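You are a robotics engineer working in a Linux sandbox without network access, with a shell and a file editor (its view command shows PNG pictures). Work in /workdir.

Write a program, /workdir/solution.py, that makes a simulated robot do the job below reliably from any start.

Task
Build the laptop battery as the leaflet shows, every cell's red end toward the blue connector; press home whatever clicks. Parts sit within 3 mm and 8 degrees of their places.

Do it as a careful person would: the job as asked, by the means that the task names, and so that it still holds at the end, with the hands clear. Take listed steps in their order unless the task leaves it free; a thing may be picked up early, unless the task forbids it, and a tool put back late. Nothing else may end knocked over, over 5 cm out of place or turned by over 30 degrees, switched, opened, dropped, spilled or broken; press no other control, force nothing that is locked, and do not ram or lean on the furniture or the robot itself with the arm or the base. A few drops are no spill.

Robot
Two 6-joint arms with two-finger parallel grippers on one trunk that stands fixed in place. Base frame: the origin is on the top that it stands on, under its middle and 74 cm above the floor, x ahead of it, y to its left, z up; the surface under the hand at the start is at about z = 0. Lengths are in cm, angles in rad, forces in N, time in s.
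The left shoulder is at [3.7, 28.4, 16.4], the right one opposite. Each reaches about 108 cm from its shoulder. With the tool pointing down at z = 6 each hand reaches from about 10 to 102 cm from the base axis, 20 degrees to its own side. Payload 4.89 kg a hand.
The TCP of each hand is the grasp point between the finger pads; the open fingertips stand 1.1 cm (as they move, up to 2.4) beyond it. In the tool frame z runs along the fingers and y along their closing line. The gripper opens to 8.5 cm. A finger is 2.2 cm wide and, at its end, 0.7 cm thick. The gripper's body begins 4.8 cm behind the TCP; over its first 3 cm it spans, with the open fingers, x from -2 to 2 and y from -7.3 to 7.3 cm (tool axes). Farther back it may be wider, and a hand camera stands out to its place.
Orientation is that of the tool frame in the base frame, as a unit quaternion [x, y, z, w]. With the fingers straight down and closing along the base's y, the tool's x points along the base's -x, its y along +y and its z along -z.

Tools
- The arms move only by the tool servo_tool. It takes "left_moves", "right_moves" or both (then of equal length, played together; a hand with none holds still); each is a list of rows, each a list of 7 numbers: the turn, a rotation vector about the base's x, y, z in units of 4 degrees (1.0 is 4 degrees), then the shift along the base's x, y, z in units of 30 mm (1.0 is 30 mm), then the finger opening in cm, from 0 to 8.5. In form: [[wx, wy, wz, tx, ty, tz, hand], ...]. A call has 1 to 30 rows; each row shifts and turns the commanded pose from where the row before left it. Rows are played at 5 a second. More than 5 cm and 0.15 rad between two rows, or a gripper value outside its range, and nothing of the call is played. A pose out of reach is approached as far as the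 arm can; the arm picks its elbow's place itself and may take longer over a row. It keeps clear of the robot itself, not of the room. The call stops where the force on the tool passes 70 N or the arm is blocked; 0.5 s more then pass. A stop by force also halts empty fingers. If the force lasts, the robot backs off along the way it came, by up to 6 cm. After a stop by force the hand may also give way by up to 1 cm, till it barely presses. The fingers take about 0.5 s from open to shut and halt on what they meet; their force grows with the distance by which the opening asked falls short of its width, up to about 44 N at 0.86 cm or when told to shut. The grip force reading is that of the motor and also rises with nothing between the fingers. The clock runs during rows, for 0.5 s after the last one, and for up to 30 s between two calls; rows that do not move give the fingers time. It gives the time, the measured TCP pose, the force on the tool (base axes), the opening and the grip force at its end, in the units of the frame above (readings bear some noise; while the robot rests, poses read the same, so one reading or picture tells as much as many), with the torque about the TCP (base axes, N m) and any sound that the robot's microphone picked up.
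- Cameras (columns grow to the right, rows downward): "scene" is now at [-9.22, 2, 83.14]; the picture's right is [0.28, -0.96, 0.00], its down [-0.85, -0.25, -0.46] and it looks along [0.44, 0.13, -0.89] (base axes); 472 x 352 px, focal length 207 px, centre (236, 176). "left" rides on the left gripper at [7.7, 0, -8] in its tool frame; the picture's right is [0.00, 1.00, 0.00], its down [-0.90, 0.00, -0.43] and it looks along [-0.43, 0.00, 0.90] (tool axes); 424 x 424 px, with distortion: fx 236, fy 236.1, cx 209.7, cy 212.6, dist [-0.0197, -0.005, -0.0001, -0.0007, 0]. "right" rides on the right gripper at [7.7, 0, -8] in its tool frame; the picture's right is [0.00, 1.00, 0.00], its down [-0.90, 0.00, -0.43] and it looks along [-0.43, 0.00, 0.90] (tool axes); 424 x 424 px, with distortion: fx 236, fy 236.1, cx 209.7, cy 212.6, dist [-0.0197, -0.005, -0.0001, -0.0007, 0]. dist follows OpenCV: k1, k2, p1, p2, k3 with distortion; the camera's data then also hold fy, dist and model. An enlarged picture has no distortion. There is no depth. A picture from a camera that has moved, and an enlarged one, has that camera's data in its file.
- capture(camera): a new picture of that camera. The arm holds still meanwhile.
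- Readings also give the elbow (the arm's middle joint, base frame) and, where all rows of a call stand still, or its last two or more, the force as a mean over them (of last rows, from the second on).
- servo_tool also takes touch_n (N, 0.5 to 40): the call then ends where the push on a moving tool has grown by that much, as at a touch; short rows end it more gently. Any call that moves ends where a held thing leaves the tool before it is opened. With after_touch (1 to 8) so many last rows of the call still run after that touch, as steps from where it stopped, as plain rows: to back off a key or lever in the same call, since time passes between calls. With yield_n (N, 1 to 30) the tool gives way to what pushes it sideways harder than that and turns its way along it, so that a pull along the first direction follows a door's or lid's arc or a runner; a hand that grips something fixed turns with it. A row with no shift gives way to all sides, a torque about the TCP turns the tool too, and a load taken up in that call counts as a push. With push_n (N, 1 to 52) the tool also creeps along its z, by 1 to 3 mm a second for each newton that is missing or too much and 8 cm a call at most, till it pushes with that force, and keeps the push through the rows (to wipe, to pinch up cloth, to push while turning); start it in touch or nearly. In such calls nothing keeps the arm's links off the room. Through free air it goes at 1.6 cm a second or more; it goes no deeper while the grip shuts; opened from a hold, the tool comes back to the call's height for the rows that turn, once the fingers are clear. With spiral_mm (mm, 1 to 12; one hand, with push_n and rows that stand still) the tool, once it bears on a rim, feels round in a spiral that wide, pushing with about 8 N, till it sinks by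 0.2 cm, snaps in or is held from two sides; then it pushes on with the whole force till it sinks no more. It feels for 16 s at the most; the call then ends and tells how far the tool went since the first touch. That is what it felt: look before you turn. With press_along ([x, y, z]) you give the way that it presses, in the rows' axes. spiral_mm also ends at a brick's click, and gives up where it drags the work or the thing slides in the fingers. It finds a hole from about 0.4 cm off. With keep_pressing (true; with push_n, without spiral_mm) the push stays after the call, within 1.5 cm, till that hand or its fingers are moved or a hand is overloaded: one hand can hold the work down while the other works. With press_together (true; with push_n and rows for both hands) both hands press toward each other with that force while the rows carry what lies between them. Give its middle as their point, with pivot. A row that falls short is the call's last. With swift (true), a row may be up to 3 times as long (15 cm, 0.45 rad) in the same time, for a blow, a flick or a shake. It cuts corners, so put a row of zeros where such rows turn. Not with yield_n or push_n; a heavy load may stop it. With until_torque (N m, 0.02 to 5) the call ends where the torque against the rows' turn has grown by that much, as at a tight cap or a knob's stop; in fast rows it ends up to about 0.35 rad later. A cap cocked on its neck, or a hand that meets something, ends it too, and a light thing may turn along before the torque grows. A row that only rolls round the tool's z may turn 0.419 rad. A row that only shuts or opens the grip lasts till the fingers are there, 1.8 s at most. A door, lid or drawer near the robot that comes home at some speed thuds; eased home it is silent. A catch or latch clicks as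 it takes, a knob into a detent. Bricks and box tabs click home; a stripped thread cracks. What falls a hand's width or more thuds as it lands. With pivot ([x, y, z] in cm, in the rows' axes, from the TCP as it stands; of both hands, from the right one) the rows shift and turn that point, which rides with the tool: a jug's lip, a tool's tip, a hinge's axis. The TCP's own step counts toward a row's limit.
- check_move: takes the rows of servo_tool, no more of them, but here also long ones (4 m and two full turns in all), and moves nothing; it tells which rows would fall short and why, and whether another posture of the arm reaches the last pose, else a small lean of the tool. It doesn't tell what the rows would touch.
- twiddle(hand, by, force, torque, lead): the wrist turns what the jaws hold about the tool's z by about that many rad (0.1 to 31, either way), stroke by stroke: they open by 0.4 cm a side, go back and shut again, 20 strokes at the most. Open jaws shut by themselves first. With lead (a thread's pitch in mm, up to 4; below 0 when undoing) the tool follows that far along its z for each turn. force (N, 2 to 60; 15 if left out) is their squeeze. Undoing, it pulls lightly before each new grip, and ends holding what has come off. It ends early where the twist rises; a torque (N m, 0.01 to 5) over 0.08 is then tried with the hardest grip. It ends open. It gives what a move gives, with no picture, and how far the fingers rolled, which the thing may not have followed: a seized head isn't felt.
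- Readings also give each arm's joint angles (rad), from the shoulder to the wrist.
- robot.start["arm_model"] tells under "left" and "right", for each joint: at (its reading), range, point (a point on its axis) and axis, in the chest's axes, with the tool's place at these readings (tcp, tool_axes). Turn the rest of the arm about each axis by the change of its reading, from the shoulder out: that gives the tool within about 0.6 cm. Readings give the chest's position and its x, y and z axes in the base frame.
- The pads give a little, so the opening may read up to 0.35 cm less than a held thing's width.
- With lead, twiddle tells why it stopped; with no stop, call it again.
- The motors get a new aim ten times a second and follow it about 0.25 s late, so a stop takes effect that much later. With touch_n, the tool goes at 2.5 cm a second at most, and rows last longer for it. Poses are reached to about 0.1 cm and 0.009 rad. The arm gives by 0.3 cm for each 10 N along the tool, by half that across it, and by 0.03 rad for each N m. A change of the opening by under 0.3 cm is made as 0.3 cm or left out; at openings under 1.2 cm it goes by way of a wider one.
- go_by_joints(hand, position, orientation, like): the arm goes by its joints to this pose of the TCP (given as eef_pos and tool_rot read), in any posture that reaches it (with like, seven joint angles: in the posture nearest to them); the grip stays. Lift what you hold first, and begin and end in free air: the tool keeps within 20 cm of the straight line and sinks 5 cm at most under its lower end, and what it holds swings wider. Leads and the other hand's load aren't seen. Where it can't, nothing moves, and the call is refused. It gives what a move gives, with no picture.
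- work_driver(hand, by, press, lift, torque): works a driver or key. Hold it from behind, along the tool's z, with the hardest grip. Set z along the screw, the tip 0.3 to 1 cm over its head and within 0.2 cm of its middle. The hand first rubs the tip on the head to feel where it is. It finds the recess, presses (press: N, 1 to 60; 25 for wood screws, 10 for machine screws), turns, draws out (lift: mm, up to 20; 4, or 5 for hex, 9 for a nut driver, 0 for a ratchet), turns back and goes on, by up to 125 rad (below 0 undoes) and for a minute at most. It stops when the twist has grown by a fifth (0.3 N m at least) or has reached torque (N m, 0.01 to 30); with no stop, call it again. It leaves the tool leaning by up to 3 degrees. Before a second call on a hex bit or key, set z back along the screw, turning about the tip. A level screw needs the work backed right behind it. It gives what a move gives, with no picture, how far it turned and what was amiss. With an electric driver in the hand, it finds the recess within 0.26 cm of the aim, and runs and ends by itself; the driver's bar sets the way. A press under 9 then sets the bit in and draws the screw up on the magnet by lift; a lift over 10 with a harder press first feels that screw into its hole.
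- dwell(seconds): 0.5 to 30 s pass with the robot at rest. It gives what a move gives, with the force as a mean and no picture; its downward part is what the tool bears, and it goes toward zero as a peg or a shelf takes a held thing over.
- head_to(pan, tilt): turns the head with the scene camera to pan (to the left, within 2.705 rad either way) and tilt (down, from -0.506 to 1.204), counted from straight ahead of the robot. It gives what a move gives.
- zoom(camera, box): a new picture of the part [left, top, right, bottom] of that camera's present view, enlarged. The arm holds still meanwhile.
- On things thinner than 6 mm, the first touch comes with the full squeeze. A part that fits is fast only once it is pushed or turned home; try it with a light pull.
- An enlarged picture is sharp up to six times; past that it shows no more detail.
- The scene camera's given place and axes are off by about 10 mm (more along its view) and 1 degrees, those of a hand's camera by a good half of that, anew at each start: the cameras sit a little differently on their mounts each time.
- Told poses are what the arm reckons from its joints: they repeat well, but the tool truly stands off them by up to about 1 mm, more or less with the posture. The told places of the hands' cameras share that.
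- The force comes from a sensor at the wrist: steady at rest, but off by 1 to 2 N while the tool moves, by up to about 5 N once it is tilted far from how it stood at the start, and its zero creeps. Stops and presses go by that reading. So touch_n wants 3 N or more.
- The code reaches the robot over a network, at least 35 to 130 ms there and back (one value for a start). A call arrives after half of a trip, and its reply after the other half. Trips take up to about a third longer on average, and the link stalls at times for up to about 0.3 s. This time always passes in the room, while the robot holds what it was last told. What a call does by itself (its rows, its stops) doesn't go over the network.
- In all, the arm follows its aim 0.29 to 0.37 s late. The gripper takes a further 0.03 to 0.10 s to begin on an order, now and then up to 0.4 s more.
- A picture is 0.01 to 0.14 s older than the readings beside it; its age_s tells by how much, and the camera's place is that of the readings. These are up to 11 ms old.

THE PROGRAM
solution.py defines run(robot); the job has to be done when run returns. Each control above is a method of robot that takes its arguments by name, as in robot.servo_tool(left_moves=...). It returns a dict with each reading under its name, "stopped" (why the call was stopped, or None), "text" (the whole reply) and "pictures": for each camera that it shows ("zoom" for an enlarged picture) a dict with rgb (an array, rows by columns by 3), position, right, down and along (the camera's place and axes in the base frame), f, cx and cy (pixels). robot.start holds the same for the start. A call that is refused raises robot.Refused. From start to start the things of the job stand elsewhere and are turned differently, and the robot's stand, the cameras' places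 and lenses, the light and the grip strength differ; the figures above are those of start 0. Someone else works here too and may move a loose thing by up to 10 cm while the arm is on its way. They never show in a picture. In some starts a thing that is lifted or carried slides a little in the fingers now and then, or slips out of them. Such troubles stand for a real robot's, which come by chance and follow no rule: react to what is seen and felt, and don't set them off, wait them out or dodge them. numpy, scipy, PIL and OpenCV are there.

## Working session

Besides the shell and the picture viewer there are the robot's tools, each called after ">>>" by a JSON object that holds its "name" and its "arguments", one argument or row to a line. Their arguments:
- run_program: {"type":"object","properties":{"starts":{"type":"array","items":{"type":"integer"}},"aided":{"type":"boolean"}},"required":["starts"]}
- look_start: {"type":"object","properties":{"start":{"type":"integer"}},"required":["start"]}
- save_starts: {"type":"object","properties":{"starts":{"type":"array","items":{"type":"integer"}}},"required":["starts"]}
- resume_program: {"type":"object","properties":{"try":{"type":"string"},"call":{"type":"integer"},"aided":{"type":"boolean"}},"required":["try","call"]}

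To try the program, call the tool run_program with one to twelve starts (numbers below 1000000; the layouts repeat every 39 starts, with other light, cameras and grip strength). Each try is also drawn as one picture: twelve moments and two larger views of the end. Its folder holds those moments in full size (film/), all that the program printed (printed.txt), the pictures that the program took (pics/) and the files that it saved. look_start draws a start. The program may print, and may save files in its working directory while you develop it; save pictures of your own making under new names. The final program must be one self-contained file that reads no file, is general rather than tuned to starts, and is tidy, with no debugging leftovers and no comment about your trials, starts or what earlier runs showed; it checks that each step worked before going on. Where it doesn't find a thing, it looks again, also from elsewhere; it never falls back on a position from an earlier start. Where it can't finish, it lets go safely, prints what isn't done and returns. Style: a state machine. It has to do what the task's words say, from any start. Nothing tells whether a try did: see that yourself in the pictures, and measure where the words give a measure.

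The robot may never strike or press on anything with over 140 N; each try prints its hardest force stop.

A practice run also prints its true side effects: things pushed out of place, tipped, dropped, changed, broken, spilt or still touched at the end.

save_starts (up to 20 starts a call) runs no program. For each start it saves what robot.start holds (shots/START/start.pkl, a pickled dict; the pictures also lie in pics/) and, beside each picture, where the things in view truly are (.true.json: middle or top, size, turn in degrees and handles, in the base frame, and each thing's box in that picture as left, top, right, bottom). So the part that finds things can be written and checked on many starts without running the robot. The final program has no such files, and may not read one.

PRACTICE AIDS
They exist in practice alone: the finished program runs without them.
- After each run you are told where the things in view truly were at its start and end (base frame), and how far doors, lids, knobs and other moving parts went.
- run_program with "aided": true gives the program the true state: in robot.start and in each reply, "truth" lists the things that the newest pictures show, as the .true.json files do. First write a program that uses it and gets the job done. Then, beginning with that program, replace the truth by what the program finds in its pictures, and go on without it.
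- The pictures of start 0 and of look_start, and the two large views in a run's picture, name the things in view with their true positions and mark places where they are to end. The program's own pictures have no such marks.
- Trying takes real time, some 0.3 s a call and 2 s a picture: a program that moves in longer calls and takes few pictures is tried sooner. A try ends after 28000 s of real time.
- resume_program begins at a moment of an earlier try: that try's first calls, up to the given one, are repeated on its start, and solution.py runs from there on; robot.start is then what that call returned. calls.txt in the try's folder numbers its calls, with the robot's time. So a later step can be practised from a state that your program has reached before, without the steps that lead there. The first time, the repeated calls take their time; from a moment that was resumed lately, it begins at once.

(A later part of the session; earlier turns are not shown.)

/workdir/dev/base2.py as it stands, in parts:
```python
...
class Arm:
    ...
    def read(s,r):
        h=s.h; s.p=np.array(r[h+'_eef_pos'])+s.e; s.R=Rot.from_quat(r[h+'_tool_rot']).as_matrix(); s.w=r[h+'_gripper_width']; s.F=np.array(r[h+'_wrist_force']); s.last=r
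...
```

>>> {"name": "run_program", "arguments": {
  "starts": [236,237,238,239,240,241,242,243,244,245,246,247],
  "aided": true
}}

```text
start 236: the program ran to its end; ended at 1399 s after 1144 calls; force stops 0; side effects: none; picture: runs/058_start236/film.png
truly, at the start (base frame, cm): green battery cell middle [40.7, 31.7, 1.9], turned -36.0 degrees; green battery cell middle [47.0, 7.2, 0.9], turned 92.0 degrees; connector block middle [41.7, -13.7, 1.6], turned 141.0 degrees; thermal fuse middle [45.0, -27.5, 0.7], turned 96.0 degrees; upper battery shell middle [38.2, 1.3, 1.8], turned -90.0 degrees; battery leaflet middle [57.6, 2.5, 13.3], turned -88.0 degrees; lower battery shell middle [29.8, 5.5, 2.2], turned -90.0 degrees; grey job board middle [30.3, 5.5, 1.0], turned -90.0 degrees; orange cloth middle [28.8, -53.1, 1.7], its own corners [[26.4, -49.2, 0.1], [21.1, -56.9, 0.3], [31.8, -61.6, 0.1], [39.6, -44.0, 0.1]], 29% lying open
truly, at the end (base frame, cm): green battery cell middle [28.4, 13.4, 2.1], turned -90.0 degrees; green battery cell middle [30.6, 6.5, 2.1], turned -90.0 degrees; connector block middle [30.4, -5.3, 2.5], turned 89.0 degrees; upper battery shell middle [29.8, 5.6, 2.8], turned -90.0 degrees; grey job board middle [30.3, 5.5, 1.0], turned -90.0 degrees; battery leaflet middle [57.7, 2.5, 13.3], turned -88.0 degrees
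real 1623 s | 17 seen, off: [] | 5 notes: The protection board is not where it was expected. | examine: the left arm fell short | The cell clamp is not where it was expected. | The battery is built.

start 237: the program ran to its end; ended at 1317 s after 1002 calls; force stops 0; side effects: none; picture: runs/058_start237/film.png
truly, at the start (base frame, cm): green battery cell middle [45.7, 35.4, 1.9], turned 155.0 degrees; green battery cell middle [44.1, 40.9, 1.9], turned -14.0 degrees; green battery cell middle [43.0, 27.4, 1.9], turned 19.0 degrees; cell clamp middle [36.5, -7.5, 2.0], turned -82.0 degrees; cell clamp middle [36.5, -12.7, 2.0], turned -100.0 degrees; cell clamp middle [36.5, -17.9, 2.0], turned -86.0 degrees; connector block middle [46.5, -7.6, 1.6], turned 40.0 degrees; thermal fuse middle [46.7, -23.4, 1.4], turned 153.0 degrees; upper battery shell middle [44.5, 10.5, 1.8], turned -90.0 degrees; battery leaflet middle [61.3, 6.7, 13.3], turned -90.0 degrees; lower battery shell middle [34.8, 10.5, 2.2], turned -90.0 degrees; grey job board middle [35.3, 10.5, 1.0], turned -90.0 degrees; orange cloth middle [33.8, -48.1, 1.7], its own corners [[31.4, -44.2, 0.1], [26.1, -51.9, 0.3], [36.8, -56.6, 0.1], [44.6, -39.0, 0.1]], 29% lying open
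truly, at the end (base frame, cm): green battery cell middle [35.8, 4.6, 2.1], turned -90.0 degrees; green battery cell middle [33.5, 18.4, 2.1], turned -90.0 degrees; green battery cell middle [35.7, 11.6, 2.1], turned -90.0 degrees; connector block middle [35.5, -0.3, 2.5], turned -90.0 degrees; upper battery shell middle [34.9, 10.6, 2.8], turned -90.0 degrees; lower battery shell middle [34.9, 10.6, 2.2], turned -90.0 degrees; grey job board middle [35.3, 10.5, 1.0], turned -90.0 degrees; battery leaflet middle [61.3, 6.7, 13.3], turned -90.0 degrees
real 1485 s | 17 seen, off: [] | 2 notes: insert: the part slipped out of the fingers | The battery is built.

start 238: the program ran to its end; ended at 1257 s after 1000 calls; force stops 0; side effects: none; picture: runs/058_start238/film.png
truly, at the start (base frame, cm): green battery cell middle [47.5, 42.0, 1.9], turned -177.0 degrees; green battery cell middle [46.2, 31.8, 1.9], turned 160.0 degrees; green battery cell middle [42.2, 27.0, 1.9], turned -14.0 degrees; cell clamp middle [36.5, -7.5, 2.0], turned -82.0 degrees; cell clamp middle [36.5, -12.7, 2.0], turned -100.0 degrees; cell clamp middle [36.5, -17.9, 2.0], turned -86.0 degrees; connector block middle [50.5, -4.6, 1.1], turned -10.0 degrees; thermal fuse middle [55.5, -13.9, 0.4], turned -20.0 degrees; upper battery shell middle [44.5, 10.5, 1.8], turned -90.0 degrees; battery leaflet middle [61.3, 10.5, 13.3], turned -90.0 degrees; lower battery shell middle [34.8, 10.5, 2.2], turned -90.0 degrees; grey job board middle [35.3, 10.5, 1.0], turned -90.0 degrees
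truly, at the end (base frame, cm): green battery cell middle [33.5, 11.5, 2.1], turned -90.0 degrees; green battery cell middle [35.6, 4.7, 2.1], turned -90.0 degrees; green battery cell middle [35.7, 11.4, 2.1], turned -90.0 degrees; connector block middle [35.4, -0.3, 2.5], turned -90.0 degrees; upper battery shell middle [34.8, 10.6, 2.8], turned -90.0 degrees; lower battery shell middle [34.8, 10.6, 2.2], turned -90.0 degrees; grey job board middle [35.3, 10.5, 1.0], turned -90.0 degrees; battery leaflet middle [61.3, 10.5, 13.3], turned -90.0 degrees
real 1453 s | 17 seen, off: [] | 2 notes: pick: the cell seems to have moved | The battery is built.

start 239: the program ran to its end; ended at 1375 s after 1027 calls; force stops 0; side effects: none; picture: runs/058_start239/film.png
truly, at the start (base frame, cm): green battery cell middle [45.5, 42.9, 1.9], turned -26.0 degrees; green battery cell middle [40.6, 32.2, 1.9], turned 122.0 degrees; connector block middle [47.1, -9.2, 1.6], turned 118.0 degrees; thermal fuse middle [47.5, -20.2, 1.4], turned -1.0 degrees; upper battery shell middle [44.5, 10.5, 1.8], turned -90.0 degrees; battery leaflet middle [61.2, 3.4, 13.3], turned -91.0 degrees; orange cloth middle [33.8, -48.1, 1.7], its own corners [[31.4, -44.2, 0.1], [26.1, -51.9, 0.3], [36.8, -56.6, 0.1], [44.6, -39.0, 0.1]], 29% lying open
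truly, at the end (base frame, cm): green battery cell middle [33.4, 4.4, 2.1], turned -90.0 degrees; green battery cell middle [35.6, 11.3, 2.1], turned -90.0 degrees; connector block middle [35.4, -0.4, 2.5], turned -90.0 degrees; upper battery shell middle [34.8, 10.5, 2.8], turned -90.0 degrees; lower battery shell middle [34.8, 10.5, 2.2], turned -90.0 degrees; grey job board middle [35.3, 10.5, 1.0], turned -90.0 degrees; battery leaflet middle [61.2, 3.4, 13.3], turned -91.0 degrees
real 1580 s | 17 seen, off: [] | 2 notes: insert: the part slipped out of the fingers | The battery is built.

start 240: the program ran to its end; ended at 1256 s after 926 calls; force stops 0; side effects: none; picture: runs/058_start240/film.png
truly, at the start (base frame, cm): green battery cell middle [44.8, 40.9, 1.9], turned 38.0 degrees; green battery cell middle [29.7, 37.8, 2.0], turned 145.0 degrees; green battery cell middle [33.2, 28.7, 1.9], turned -90.0 degrees; green battery cell middle [23.2, 36.8, 1.9], turned -83.0 degrees; green battery cell middle [44.2, 29.4, 1.9], turned -124.0 degrees; protection board middle [26.8, 10.5, 2.0], turned -90.0 degrees; cell clamp middle [36.5, -7.5, 2.0], turned -82.0 degrees; cell clamp middle [36.5, -12.7, 2.0], turned -100.0 degrees; cell clamp middle [36.5, -17.9, 2.0], turned -86.0 degrees; connector block middle [41.5, -8.4, 1.6], turned 103.0 degrees; thermal fuse middle [47.8, -21.7, 1.4], turned -129.0 degrees; upper battery shell middle [44.5, 10.5, 1.8], turned -90.0 degrees; battery leaflet middle [61.3, 10.5, 13.3], turned -90.0 degrees; lower battery shell middle [34.8, 10.5, 2.2], turned -90.0 degrees; grey job board middle [35.3, 10.5, 1.0], turned -90.0 degrees; orange cloth middle [33.8, -48.1, 1.7], its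 own corners [[31.4, -44.2, 0.1], [26.1, -51.9, 0.3], [36.8, -56.6, 0.1], [44.6, -39.0, 0.1]], 29% lying open
truly, at the end (base frame, cm): contact plate middle [34.6, 1.1, 2.1], turned -90.0 degrees; green battery cell middle [33.5, 11.4, 2.1], turned -90.0 degrees; green battery cell middle [35.7, 11.5, 2.1], turned -90.0 degrees; connector block middle [35.5, -0.3, 2.5], turned -90.0 degrees; upper battery shell middle [34.9, 10.6, 2.8], turned -90.0 degrees
real 1473 s | 17 seen, off: [] | 2 notes: The cell clamp is not where it was expected. | The battery is built.

start 241: the program ran to its end; ended at 1142 s after 953 calls; force stops 0; side effects: none; picture: runs/058_start241/film.png
truly, at the start (base frame, cm): green battery cell middle [47.8, 29.7, 1.9], turned 81.0 degrees; green battery cell middle [33.2, 23.7, 1.9], turned -90.0 degrees; green battery cell middle [42.2, 38.6, 1.9], turned -25.0 degrees; green battery cell middle [38.6, 23.7, 1.9], turned -90.0 degrees; connector block middle [41.1, -14.5, 1.6], turned 85.0 degrees; thermal fuse middle [47.5, -24.1, 1.4], turned -9.0 degrees; upper battery shell middle [44.5, 5.5, 1.8], turned -90.0 degrees; battery leaflet middle [61.5, 3.7, 13.3], turned -93.0 degrees; lower battery shell middle [34.8, 5.5, 2.2], turned -90.0 degrees; grey job board middle [35.3, 5.5, 1.0], turned -90.0 degrees
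truly, at the end (base frame, cm): green battery cell middle [33.4, 13.3, 2.1], turned -90.0 degrees; green battery cell middle [35.7, 13.3, 2.1], turned -90.0 degrees; green battery cell middle [33.4, -0.5, 2.1], turned -90.0 degrees; green battery cell middle [35.6, 6.5, 2.1], turned -90.0 degrees; connector block middle [35.4, -5.3, 2.5], turned -90.0 degrees; upper battery shell middle [34.8, 5.6, 2.8], turned -90.0 degrees; lower battery shell middle [34.8, 5.6, 2.2], turned -90.0 degrees; grey job board middle [35.3, 5.5, 1.0], turned -90.0 degrees; battery leaflet middle [61.5, 3.7, 13.3], turned -93.0 degrees
real 1351 s | 17 seen, off: [] | 3 notes: pick: the cell seems to have moved | The cell is not where it was expected. | The battery is built.

start 242: the program ran to its end; ended at 1231 s after 921 calls; force stops 0; side effects: none; picture: runs/058_start242/film.png
truly, at the start (base frame, cm): green battery cell middle [41.5, 37.9, 1.9], turned -73.0 degrees; green battery cell middle [36.1, 43.9, 2.0], turned 117.0 degrees; green battery cell middle [33.2, 28.7, 1.9], turned -90.0 degrees; green battery cell middle [47.5, 37.8, 1.9], turned -55.0 degrees; green battery cell middle [44.0, 30.2, 1.9], turned 128.0 degrees; connector block middle [47.4, -10.1, 1.6], turned 37.0 degrees; thermal fuse middle [48.0, -21.8, 1.4], turned -49.0 degrees; upper battery shell middle [44.5, 10.5, 1.8], turned -90.0 degrees; battery leaflet middle [62.1, 8.4, 13.3], turned -89.0 degrees; lower battery shell middle [34.8, 10.5, 2.2], turned -90.0 degrees; grey job board middle [35.3, 10.5, 1.0], turned -90.0 degrees
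truly, at the end (base frame, cm): green battery cell middle [35.7, 4.6, 2.1], turned -90.0 degrees; green battery cell middle [33.5, 4.6, 2.1], turned -90.0 degrees; green battery cell middle [35.7, 18.4, 2.1], turned -90.0 degrees; green battery cell middle [33.5, 18.4, 2.1], turned -90.0 degrees; green battery cell middle [35.7, 11.5, 2.1], turned -90.0 degrees; connector block middle [35.5, -0.3, 2.5], turned 90.0 degrees; upper battery shell middle [34.9, 10.6, 2.8], turned -90.0 degrees; lower battery shell middle [34.9, 10.6, 2.2], turned -90.0 degrees; grey job board middle [35.3, 10.5, 1.0], turned -90.0 degrees; battery leaflet middle [62.1, 8.4, 13.3], turned -89.0 degrees
real 1420 s | 17 seen, off: [] | 2 notes: The thermal fuse is not where it was expected. | The battery is built.

start 243: the program ran to its end; ended at 1187 s after 981 calls; force stops 0; side effects: none; picture: runs/058_start243/film.png
truly, at the start (base frame, cm): green battery cell middle [18.1, 38.1, 1.9], turned 44.0 degrees; green battery cell middle [18.6, 29.2, 1.9], turned -2.0 degrees; green battery cell middle [28.2, 33.5, 1.9], turned 90.0 degrees; green battery cell middle [28.2, 23.7, 1.9], turned -90.0 degrees; green battery cell middle [36.0, 45.5, 0.9], turned -1.0 degrees; green battery cell middle [38.5, 22.2, 1.9], turned -38.0 degrees; protection board middle [21.8, 5.5, 2.0], turned -90.0 degrees; cell clamp middle [31.5, -12.5, 2.0], turned -82.0 degrees; cell clamp middle [31.5, -17.7, 2.0], turned -100.0 degrees; cell clamp middle [31.5, -22.9, 2.0], turned -86.0 degrees; connector block middle [42.3, -11.4, 1.6], turned 82.0 degrees; thermal fuse middle [51.2, -22.5, 0.4], turned -150.0 degrees; upper battery shell middle [39.5, 5.5, 1.8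], turned -90.0 degrees; battery leaflet middle [57.4, 2.9, 13.3], turned -93.0 degrees; lower battery shell middle [29.8, 5.5, 2.2], turned -90.0 degrees; grey job board middle [30.3, 5.5, 1.0], turned -90.0 degrees
truly, at the end (base frame, cm): contact plate middle [29.6, -3.8, 2.1], turned -90.0 degrees; green battery cell middle [30.7, 6.5, 2.1], turned -90.0 degrees; connector block middle [30.4, -5.3, 2.5], turned -90.0 degrees; upper battery shell middle [29.8, 5.6, 2.8], turned -90.0 degrees
real 1377 s | 17 seen, off: [] | 1 notes: The battery is built.

start 244: the program ran to its end; ended at 1185 s after 993 calls; force stops 0; side effects: none; picture: runs/058_start244/film.png
truly, at the start (base frame, cm): green battery cell middle [27.6, 47.6, 0.9], turned -163.0 degrees; green battery cell middle [22.8, 28.7, 1.9], turned 90.0 degrees; green battery cell middle [42.6, 42.6, 1.9], turned -122.0 degrees; green battery cell middle [28.2, 28.7, 1.9], turned -90.0 degrees; green battery cell middle [37.1, 28.3, 1.9], turned 57.0 degrees; protection board middle [21.8, 10.5, 2.0], turned -90.0 degrees; connector block middle [36.0, -8.3, 1.6], turned 85.0 degrees; thermal fuse middle [45.3, -17.5, 0.4], turned -139.0 degrees; upper battery shell middle [39.5, 10.5, 1.8], turned -90.0 degrees; battery leaflet middle [57.7, 1.2, 13.3], turned -90.0 degrees; lower battery shell middle [29.8, 10.5, 2.2], turned -90.0 degrees; grey job board middle [30.3, 10.5, 1.0], turned -90.0 degrees
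truly, at the end (base frame, cm): contact plate middle [29.7, 1.2, 2.1], turned -89.0 degrees; green battery cell middle [28.5, 4.5, 2.1], turned -90.0 degrees; green battery cell middle [28.5, 11.4, 2.1], turned -90.0 degrees; green battery cell middle [30.7, 18.3, 2.1], turned -90.0 degrees; green battery cell middle [30.7, 11.5, 2.1], turned -90.0 degrees; connector block middle [30.5, -0.3, 2.5], turned 90.0 degrees; upper battery shell middle [29.9, 10.6, 2.8], turned -90.0 degrees
real 1392 s | 17 seen, off: [] | 1 notes: The battery is built.

start 245: the program ran to its end; ended at 1255 s after 1045 calls; force stops 0; side effects: none; picture: runs/058_start245/film.png
truly, at the start (base frame, cm): green battery cell middle [42.7, 38.3, 1.9], turned 94.0 degrees; green battery cell middle [33.6, 40.9, 1.9], turned -82.0 degrees; green battery cell middle [40.4, 28.4, 1.9], turned -164.0 degrees; connector block middle [41.1, -9.0, 1.6], turned 83.0 degrees; thermal fuse middle [39.9, -20.3, 1.4], turned 126.0 degrees; upper battery shell middle [39.5, 10.5, 1.8], turned -90.0 degrees; battery leaflet middle [57.5, 4.3, 13.3], turned -88.0 degrees; lower battery shell middle [29.8, 10.5, 2.2], turned -90.0 degrees; grey job board middle [30.3, 10.5, 1.0], turned -90.0 degrees
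truly, at the end (base frame, cm): green battery cell middle [28.6, 11.5, 2.1], turned -90.0 degrees; green battery cell middle [28.5, 18.3, 2.1], turned -90.0 degrees; green battery cell middle [30.7, 11.4, 2.1], turned -90.0 degrees; connector block middle [30.5, -0.3, 2.5], turned -90.0 degrees; upper battery shell middle [29.9, 10.6, 2.8], turned -90.0 degrees; lower battery shell middle [29.9, 10.6, 2.2], turned -90.0 degrees; grey job board middle [30.3, 10.5, 1.0], turned -90.0 degrees; battery leaflet middle [57.5, 4.3, 13.3], turned -88.0 degrees
real 1480 s | 17 seen, off: [] | 3 notes: The cell clamp is not where it was expected. | The cell clamp is not where it was expected. | The battery is built.

start 246: the program ran to its end; ended at 1315 s after 1011 calls; force stops 0; side effects: none; picture: runs/058_start246/film.png
truly, at the start (base frame, cm): green battery cell middle [23.2, 36.0, 1.9], turned 64.0 degrees; green battery cell middle [29.8, 31.2, 1.9], turned -88.0 degrees; green battery cell middle [38.5, 31.5, 2.0], turned 109.0 degrees; green battery cell middle [47.4, 42.3, 1.9], turned -33.0 degrees; green battery cell middle [44.2, 28.5, 1.9], turned 96.0 degrees; protection board middle [26.8, 10.5, 2.0], turned -90.0 degrees; cell clamp middle [36.5, -7.5, 2.0], turned -82.0 degrees; cell clamp middle [36.5, -12.7, 2.0], turned -100.0 degrees; cell clamp middle [36.5, -17.9, 2.0], turned -86.0 degrees; connector block middle [48.2, -7.0, 1.6], turned -33.0 degrees; upper battery shell middle [46.0, 10.7, 1.8], turned 93.0 degrees; battery leaflet middle [62.0, 12.4, 13.3], turned -87.0 degrees; lower battery shell middle [34.8, 10.5, 2.2], turned -90.0 degrees; grey job board middle [35.3, 10.5, 1.0], turned -90.0 degrees
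truly, at the end (base frame, cm): contact plate middle [34.5, 1.2, 2.1], turned -91.0 degrees; green battery cell middle [35.6, 4.6, 2.1], turned -90.0 degrees; green battery cell middle [33.4, 11.5, 2.1], turned -90.0 degrees; green battery cell middle [35.7, 18.4, 2.1], turned -90.0 degrees; connector block middle [35.4, -0.3, 2.5], turned -90.0 degrees; upper battery shell middle [34.8, 10.6, 2.8], turned -90.0 degrees
real 1529 s | 17 seen, off: [] | 4 notes: insert: the part slipped out of the fingers | The cell clamp is not where it was expected. | The cell clamp is not where it was expected. | The battery is built.

start 247: the program ran to its end; ended at 1553 s after 1205 calls; force stops 0; side effects: none; picture: runs/058_start247/film.png
truly, at the start (base frame, cm): green battery cell middle [19.4, 41.1, 2.0], turned -13.0 degrees; green battery cell middle [17.7, 28.7, 1.9], turned -30.0 degrees; green battery cell middle [40.4, 40.0, 1.9], turned 168.0 degrees; green battery cell middle [31.6, 32.1, 1.9], turned 78.0 degrees; green battery cell middle [28.5, 41.0, 2.1], turned 144.0 degrees; green battery cell middle [37.1, 30.7, 1.9], turned 126.0 degrees; protection board middle [21.8, 10.5, 2.0], turned -90.0 degrees; connector block middle [41.3, -4.9, 1.6], turned 98.0 degrees; thermal fuse middle [41.1, -20.0, 1.4], turned -3.0 degrees; upper battery shell middle [39.5, 10.5, 1.8], turned -90.0 degrees; battery leaflet middle [57.4, 8.7, 13.3], turned -89.0 degrees; lower battery shell middle [29.8, 10.5, 2.2], turned -90.0 degrees; grey job board middle [30.3, 10.5, 1.0], turned -90.0 degrees
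truly, at the end (base frame, cm): contact plate middle [29.7, 1.3, 2.1], turned -91.0 degrees; green battery cell middle [28.5, 11.5, 2.1], turned -90.0 degrees; green battery cell middle [30.8, 11.5, 2.1], turned -90.0 degrees; green battery cell middle [28.6, 18.4, 2.1], turned -90.0 degrees; green battery cell middle [30.7, 18.4, 2.1], turned -90.0 degrees; connector block middle [30.5, -0.3, 2.5], turned -90.0 degrees; upper battery shell middle [29.9, 10.6, 2.8], turned -90.0 degrees
real 1874 s | 17 seen, off: [] | 4 notes: insert: the part slipped out of the fingers | The cell clamp is not where it was expected. | The upper shell is not home. | The battery is built.
```

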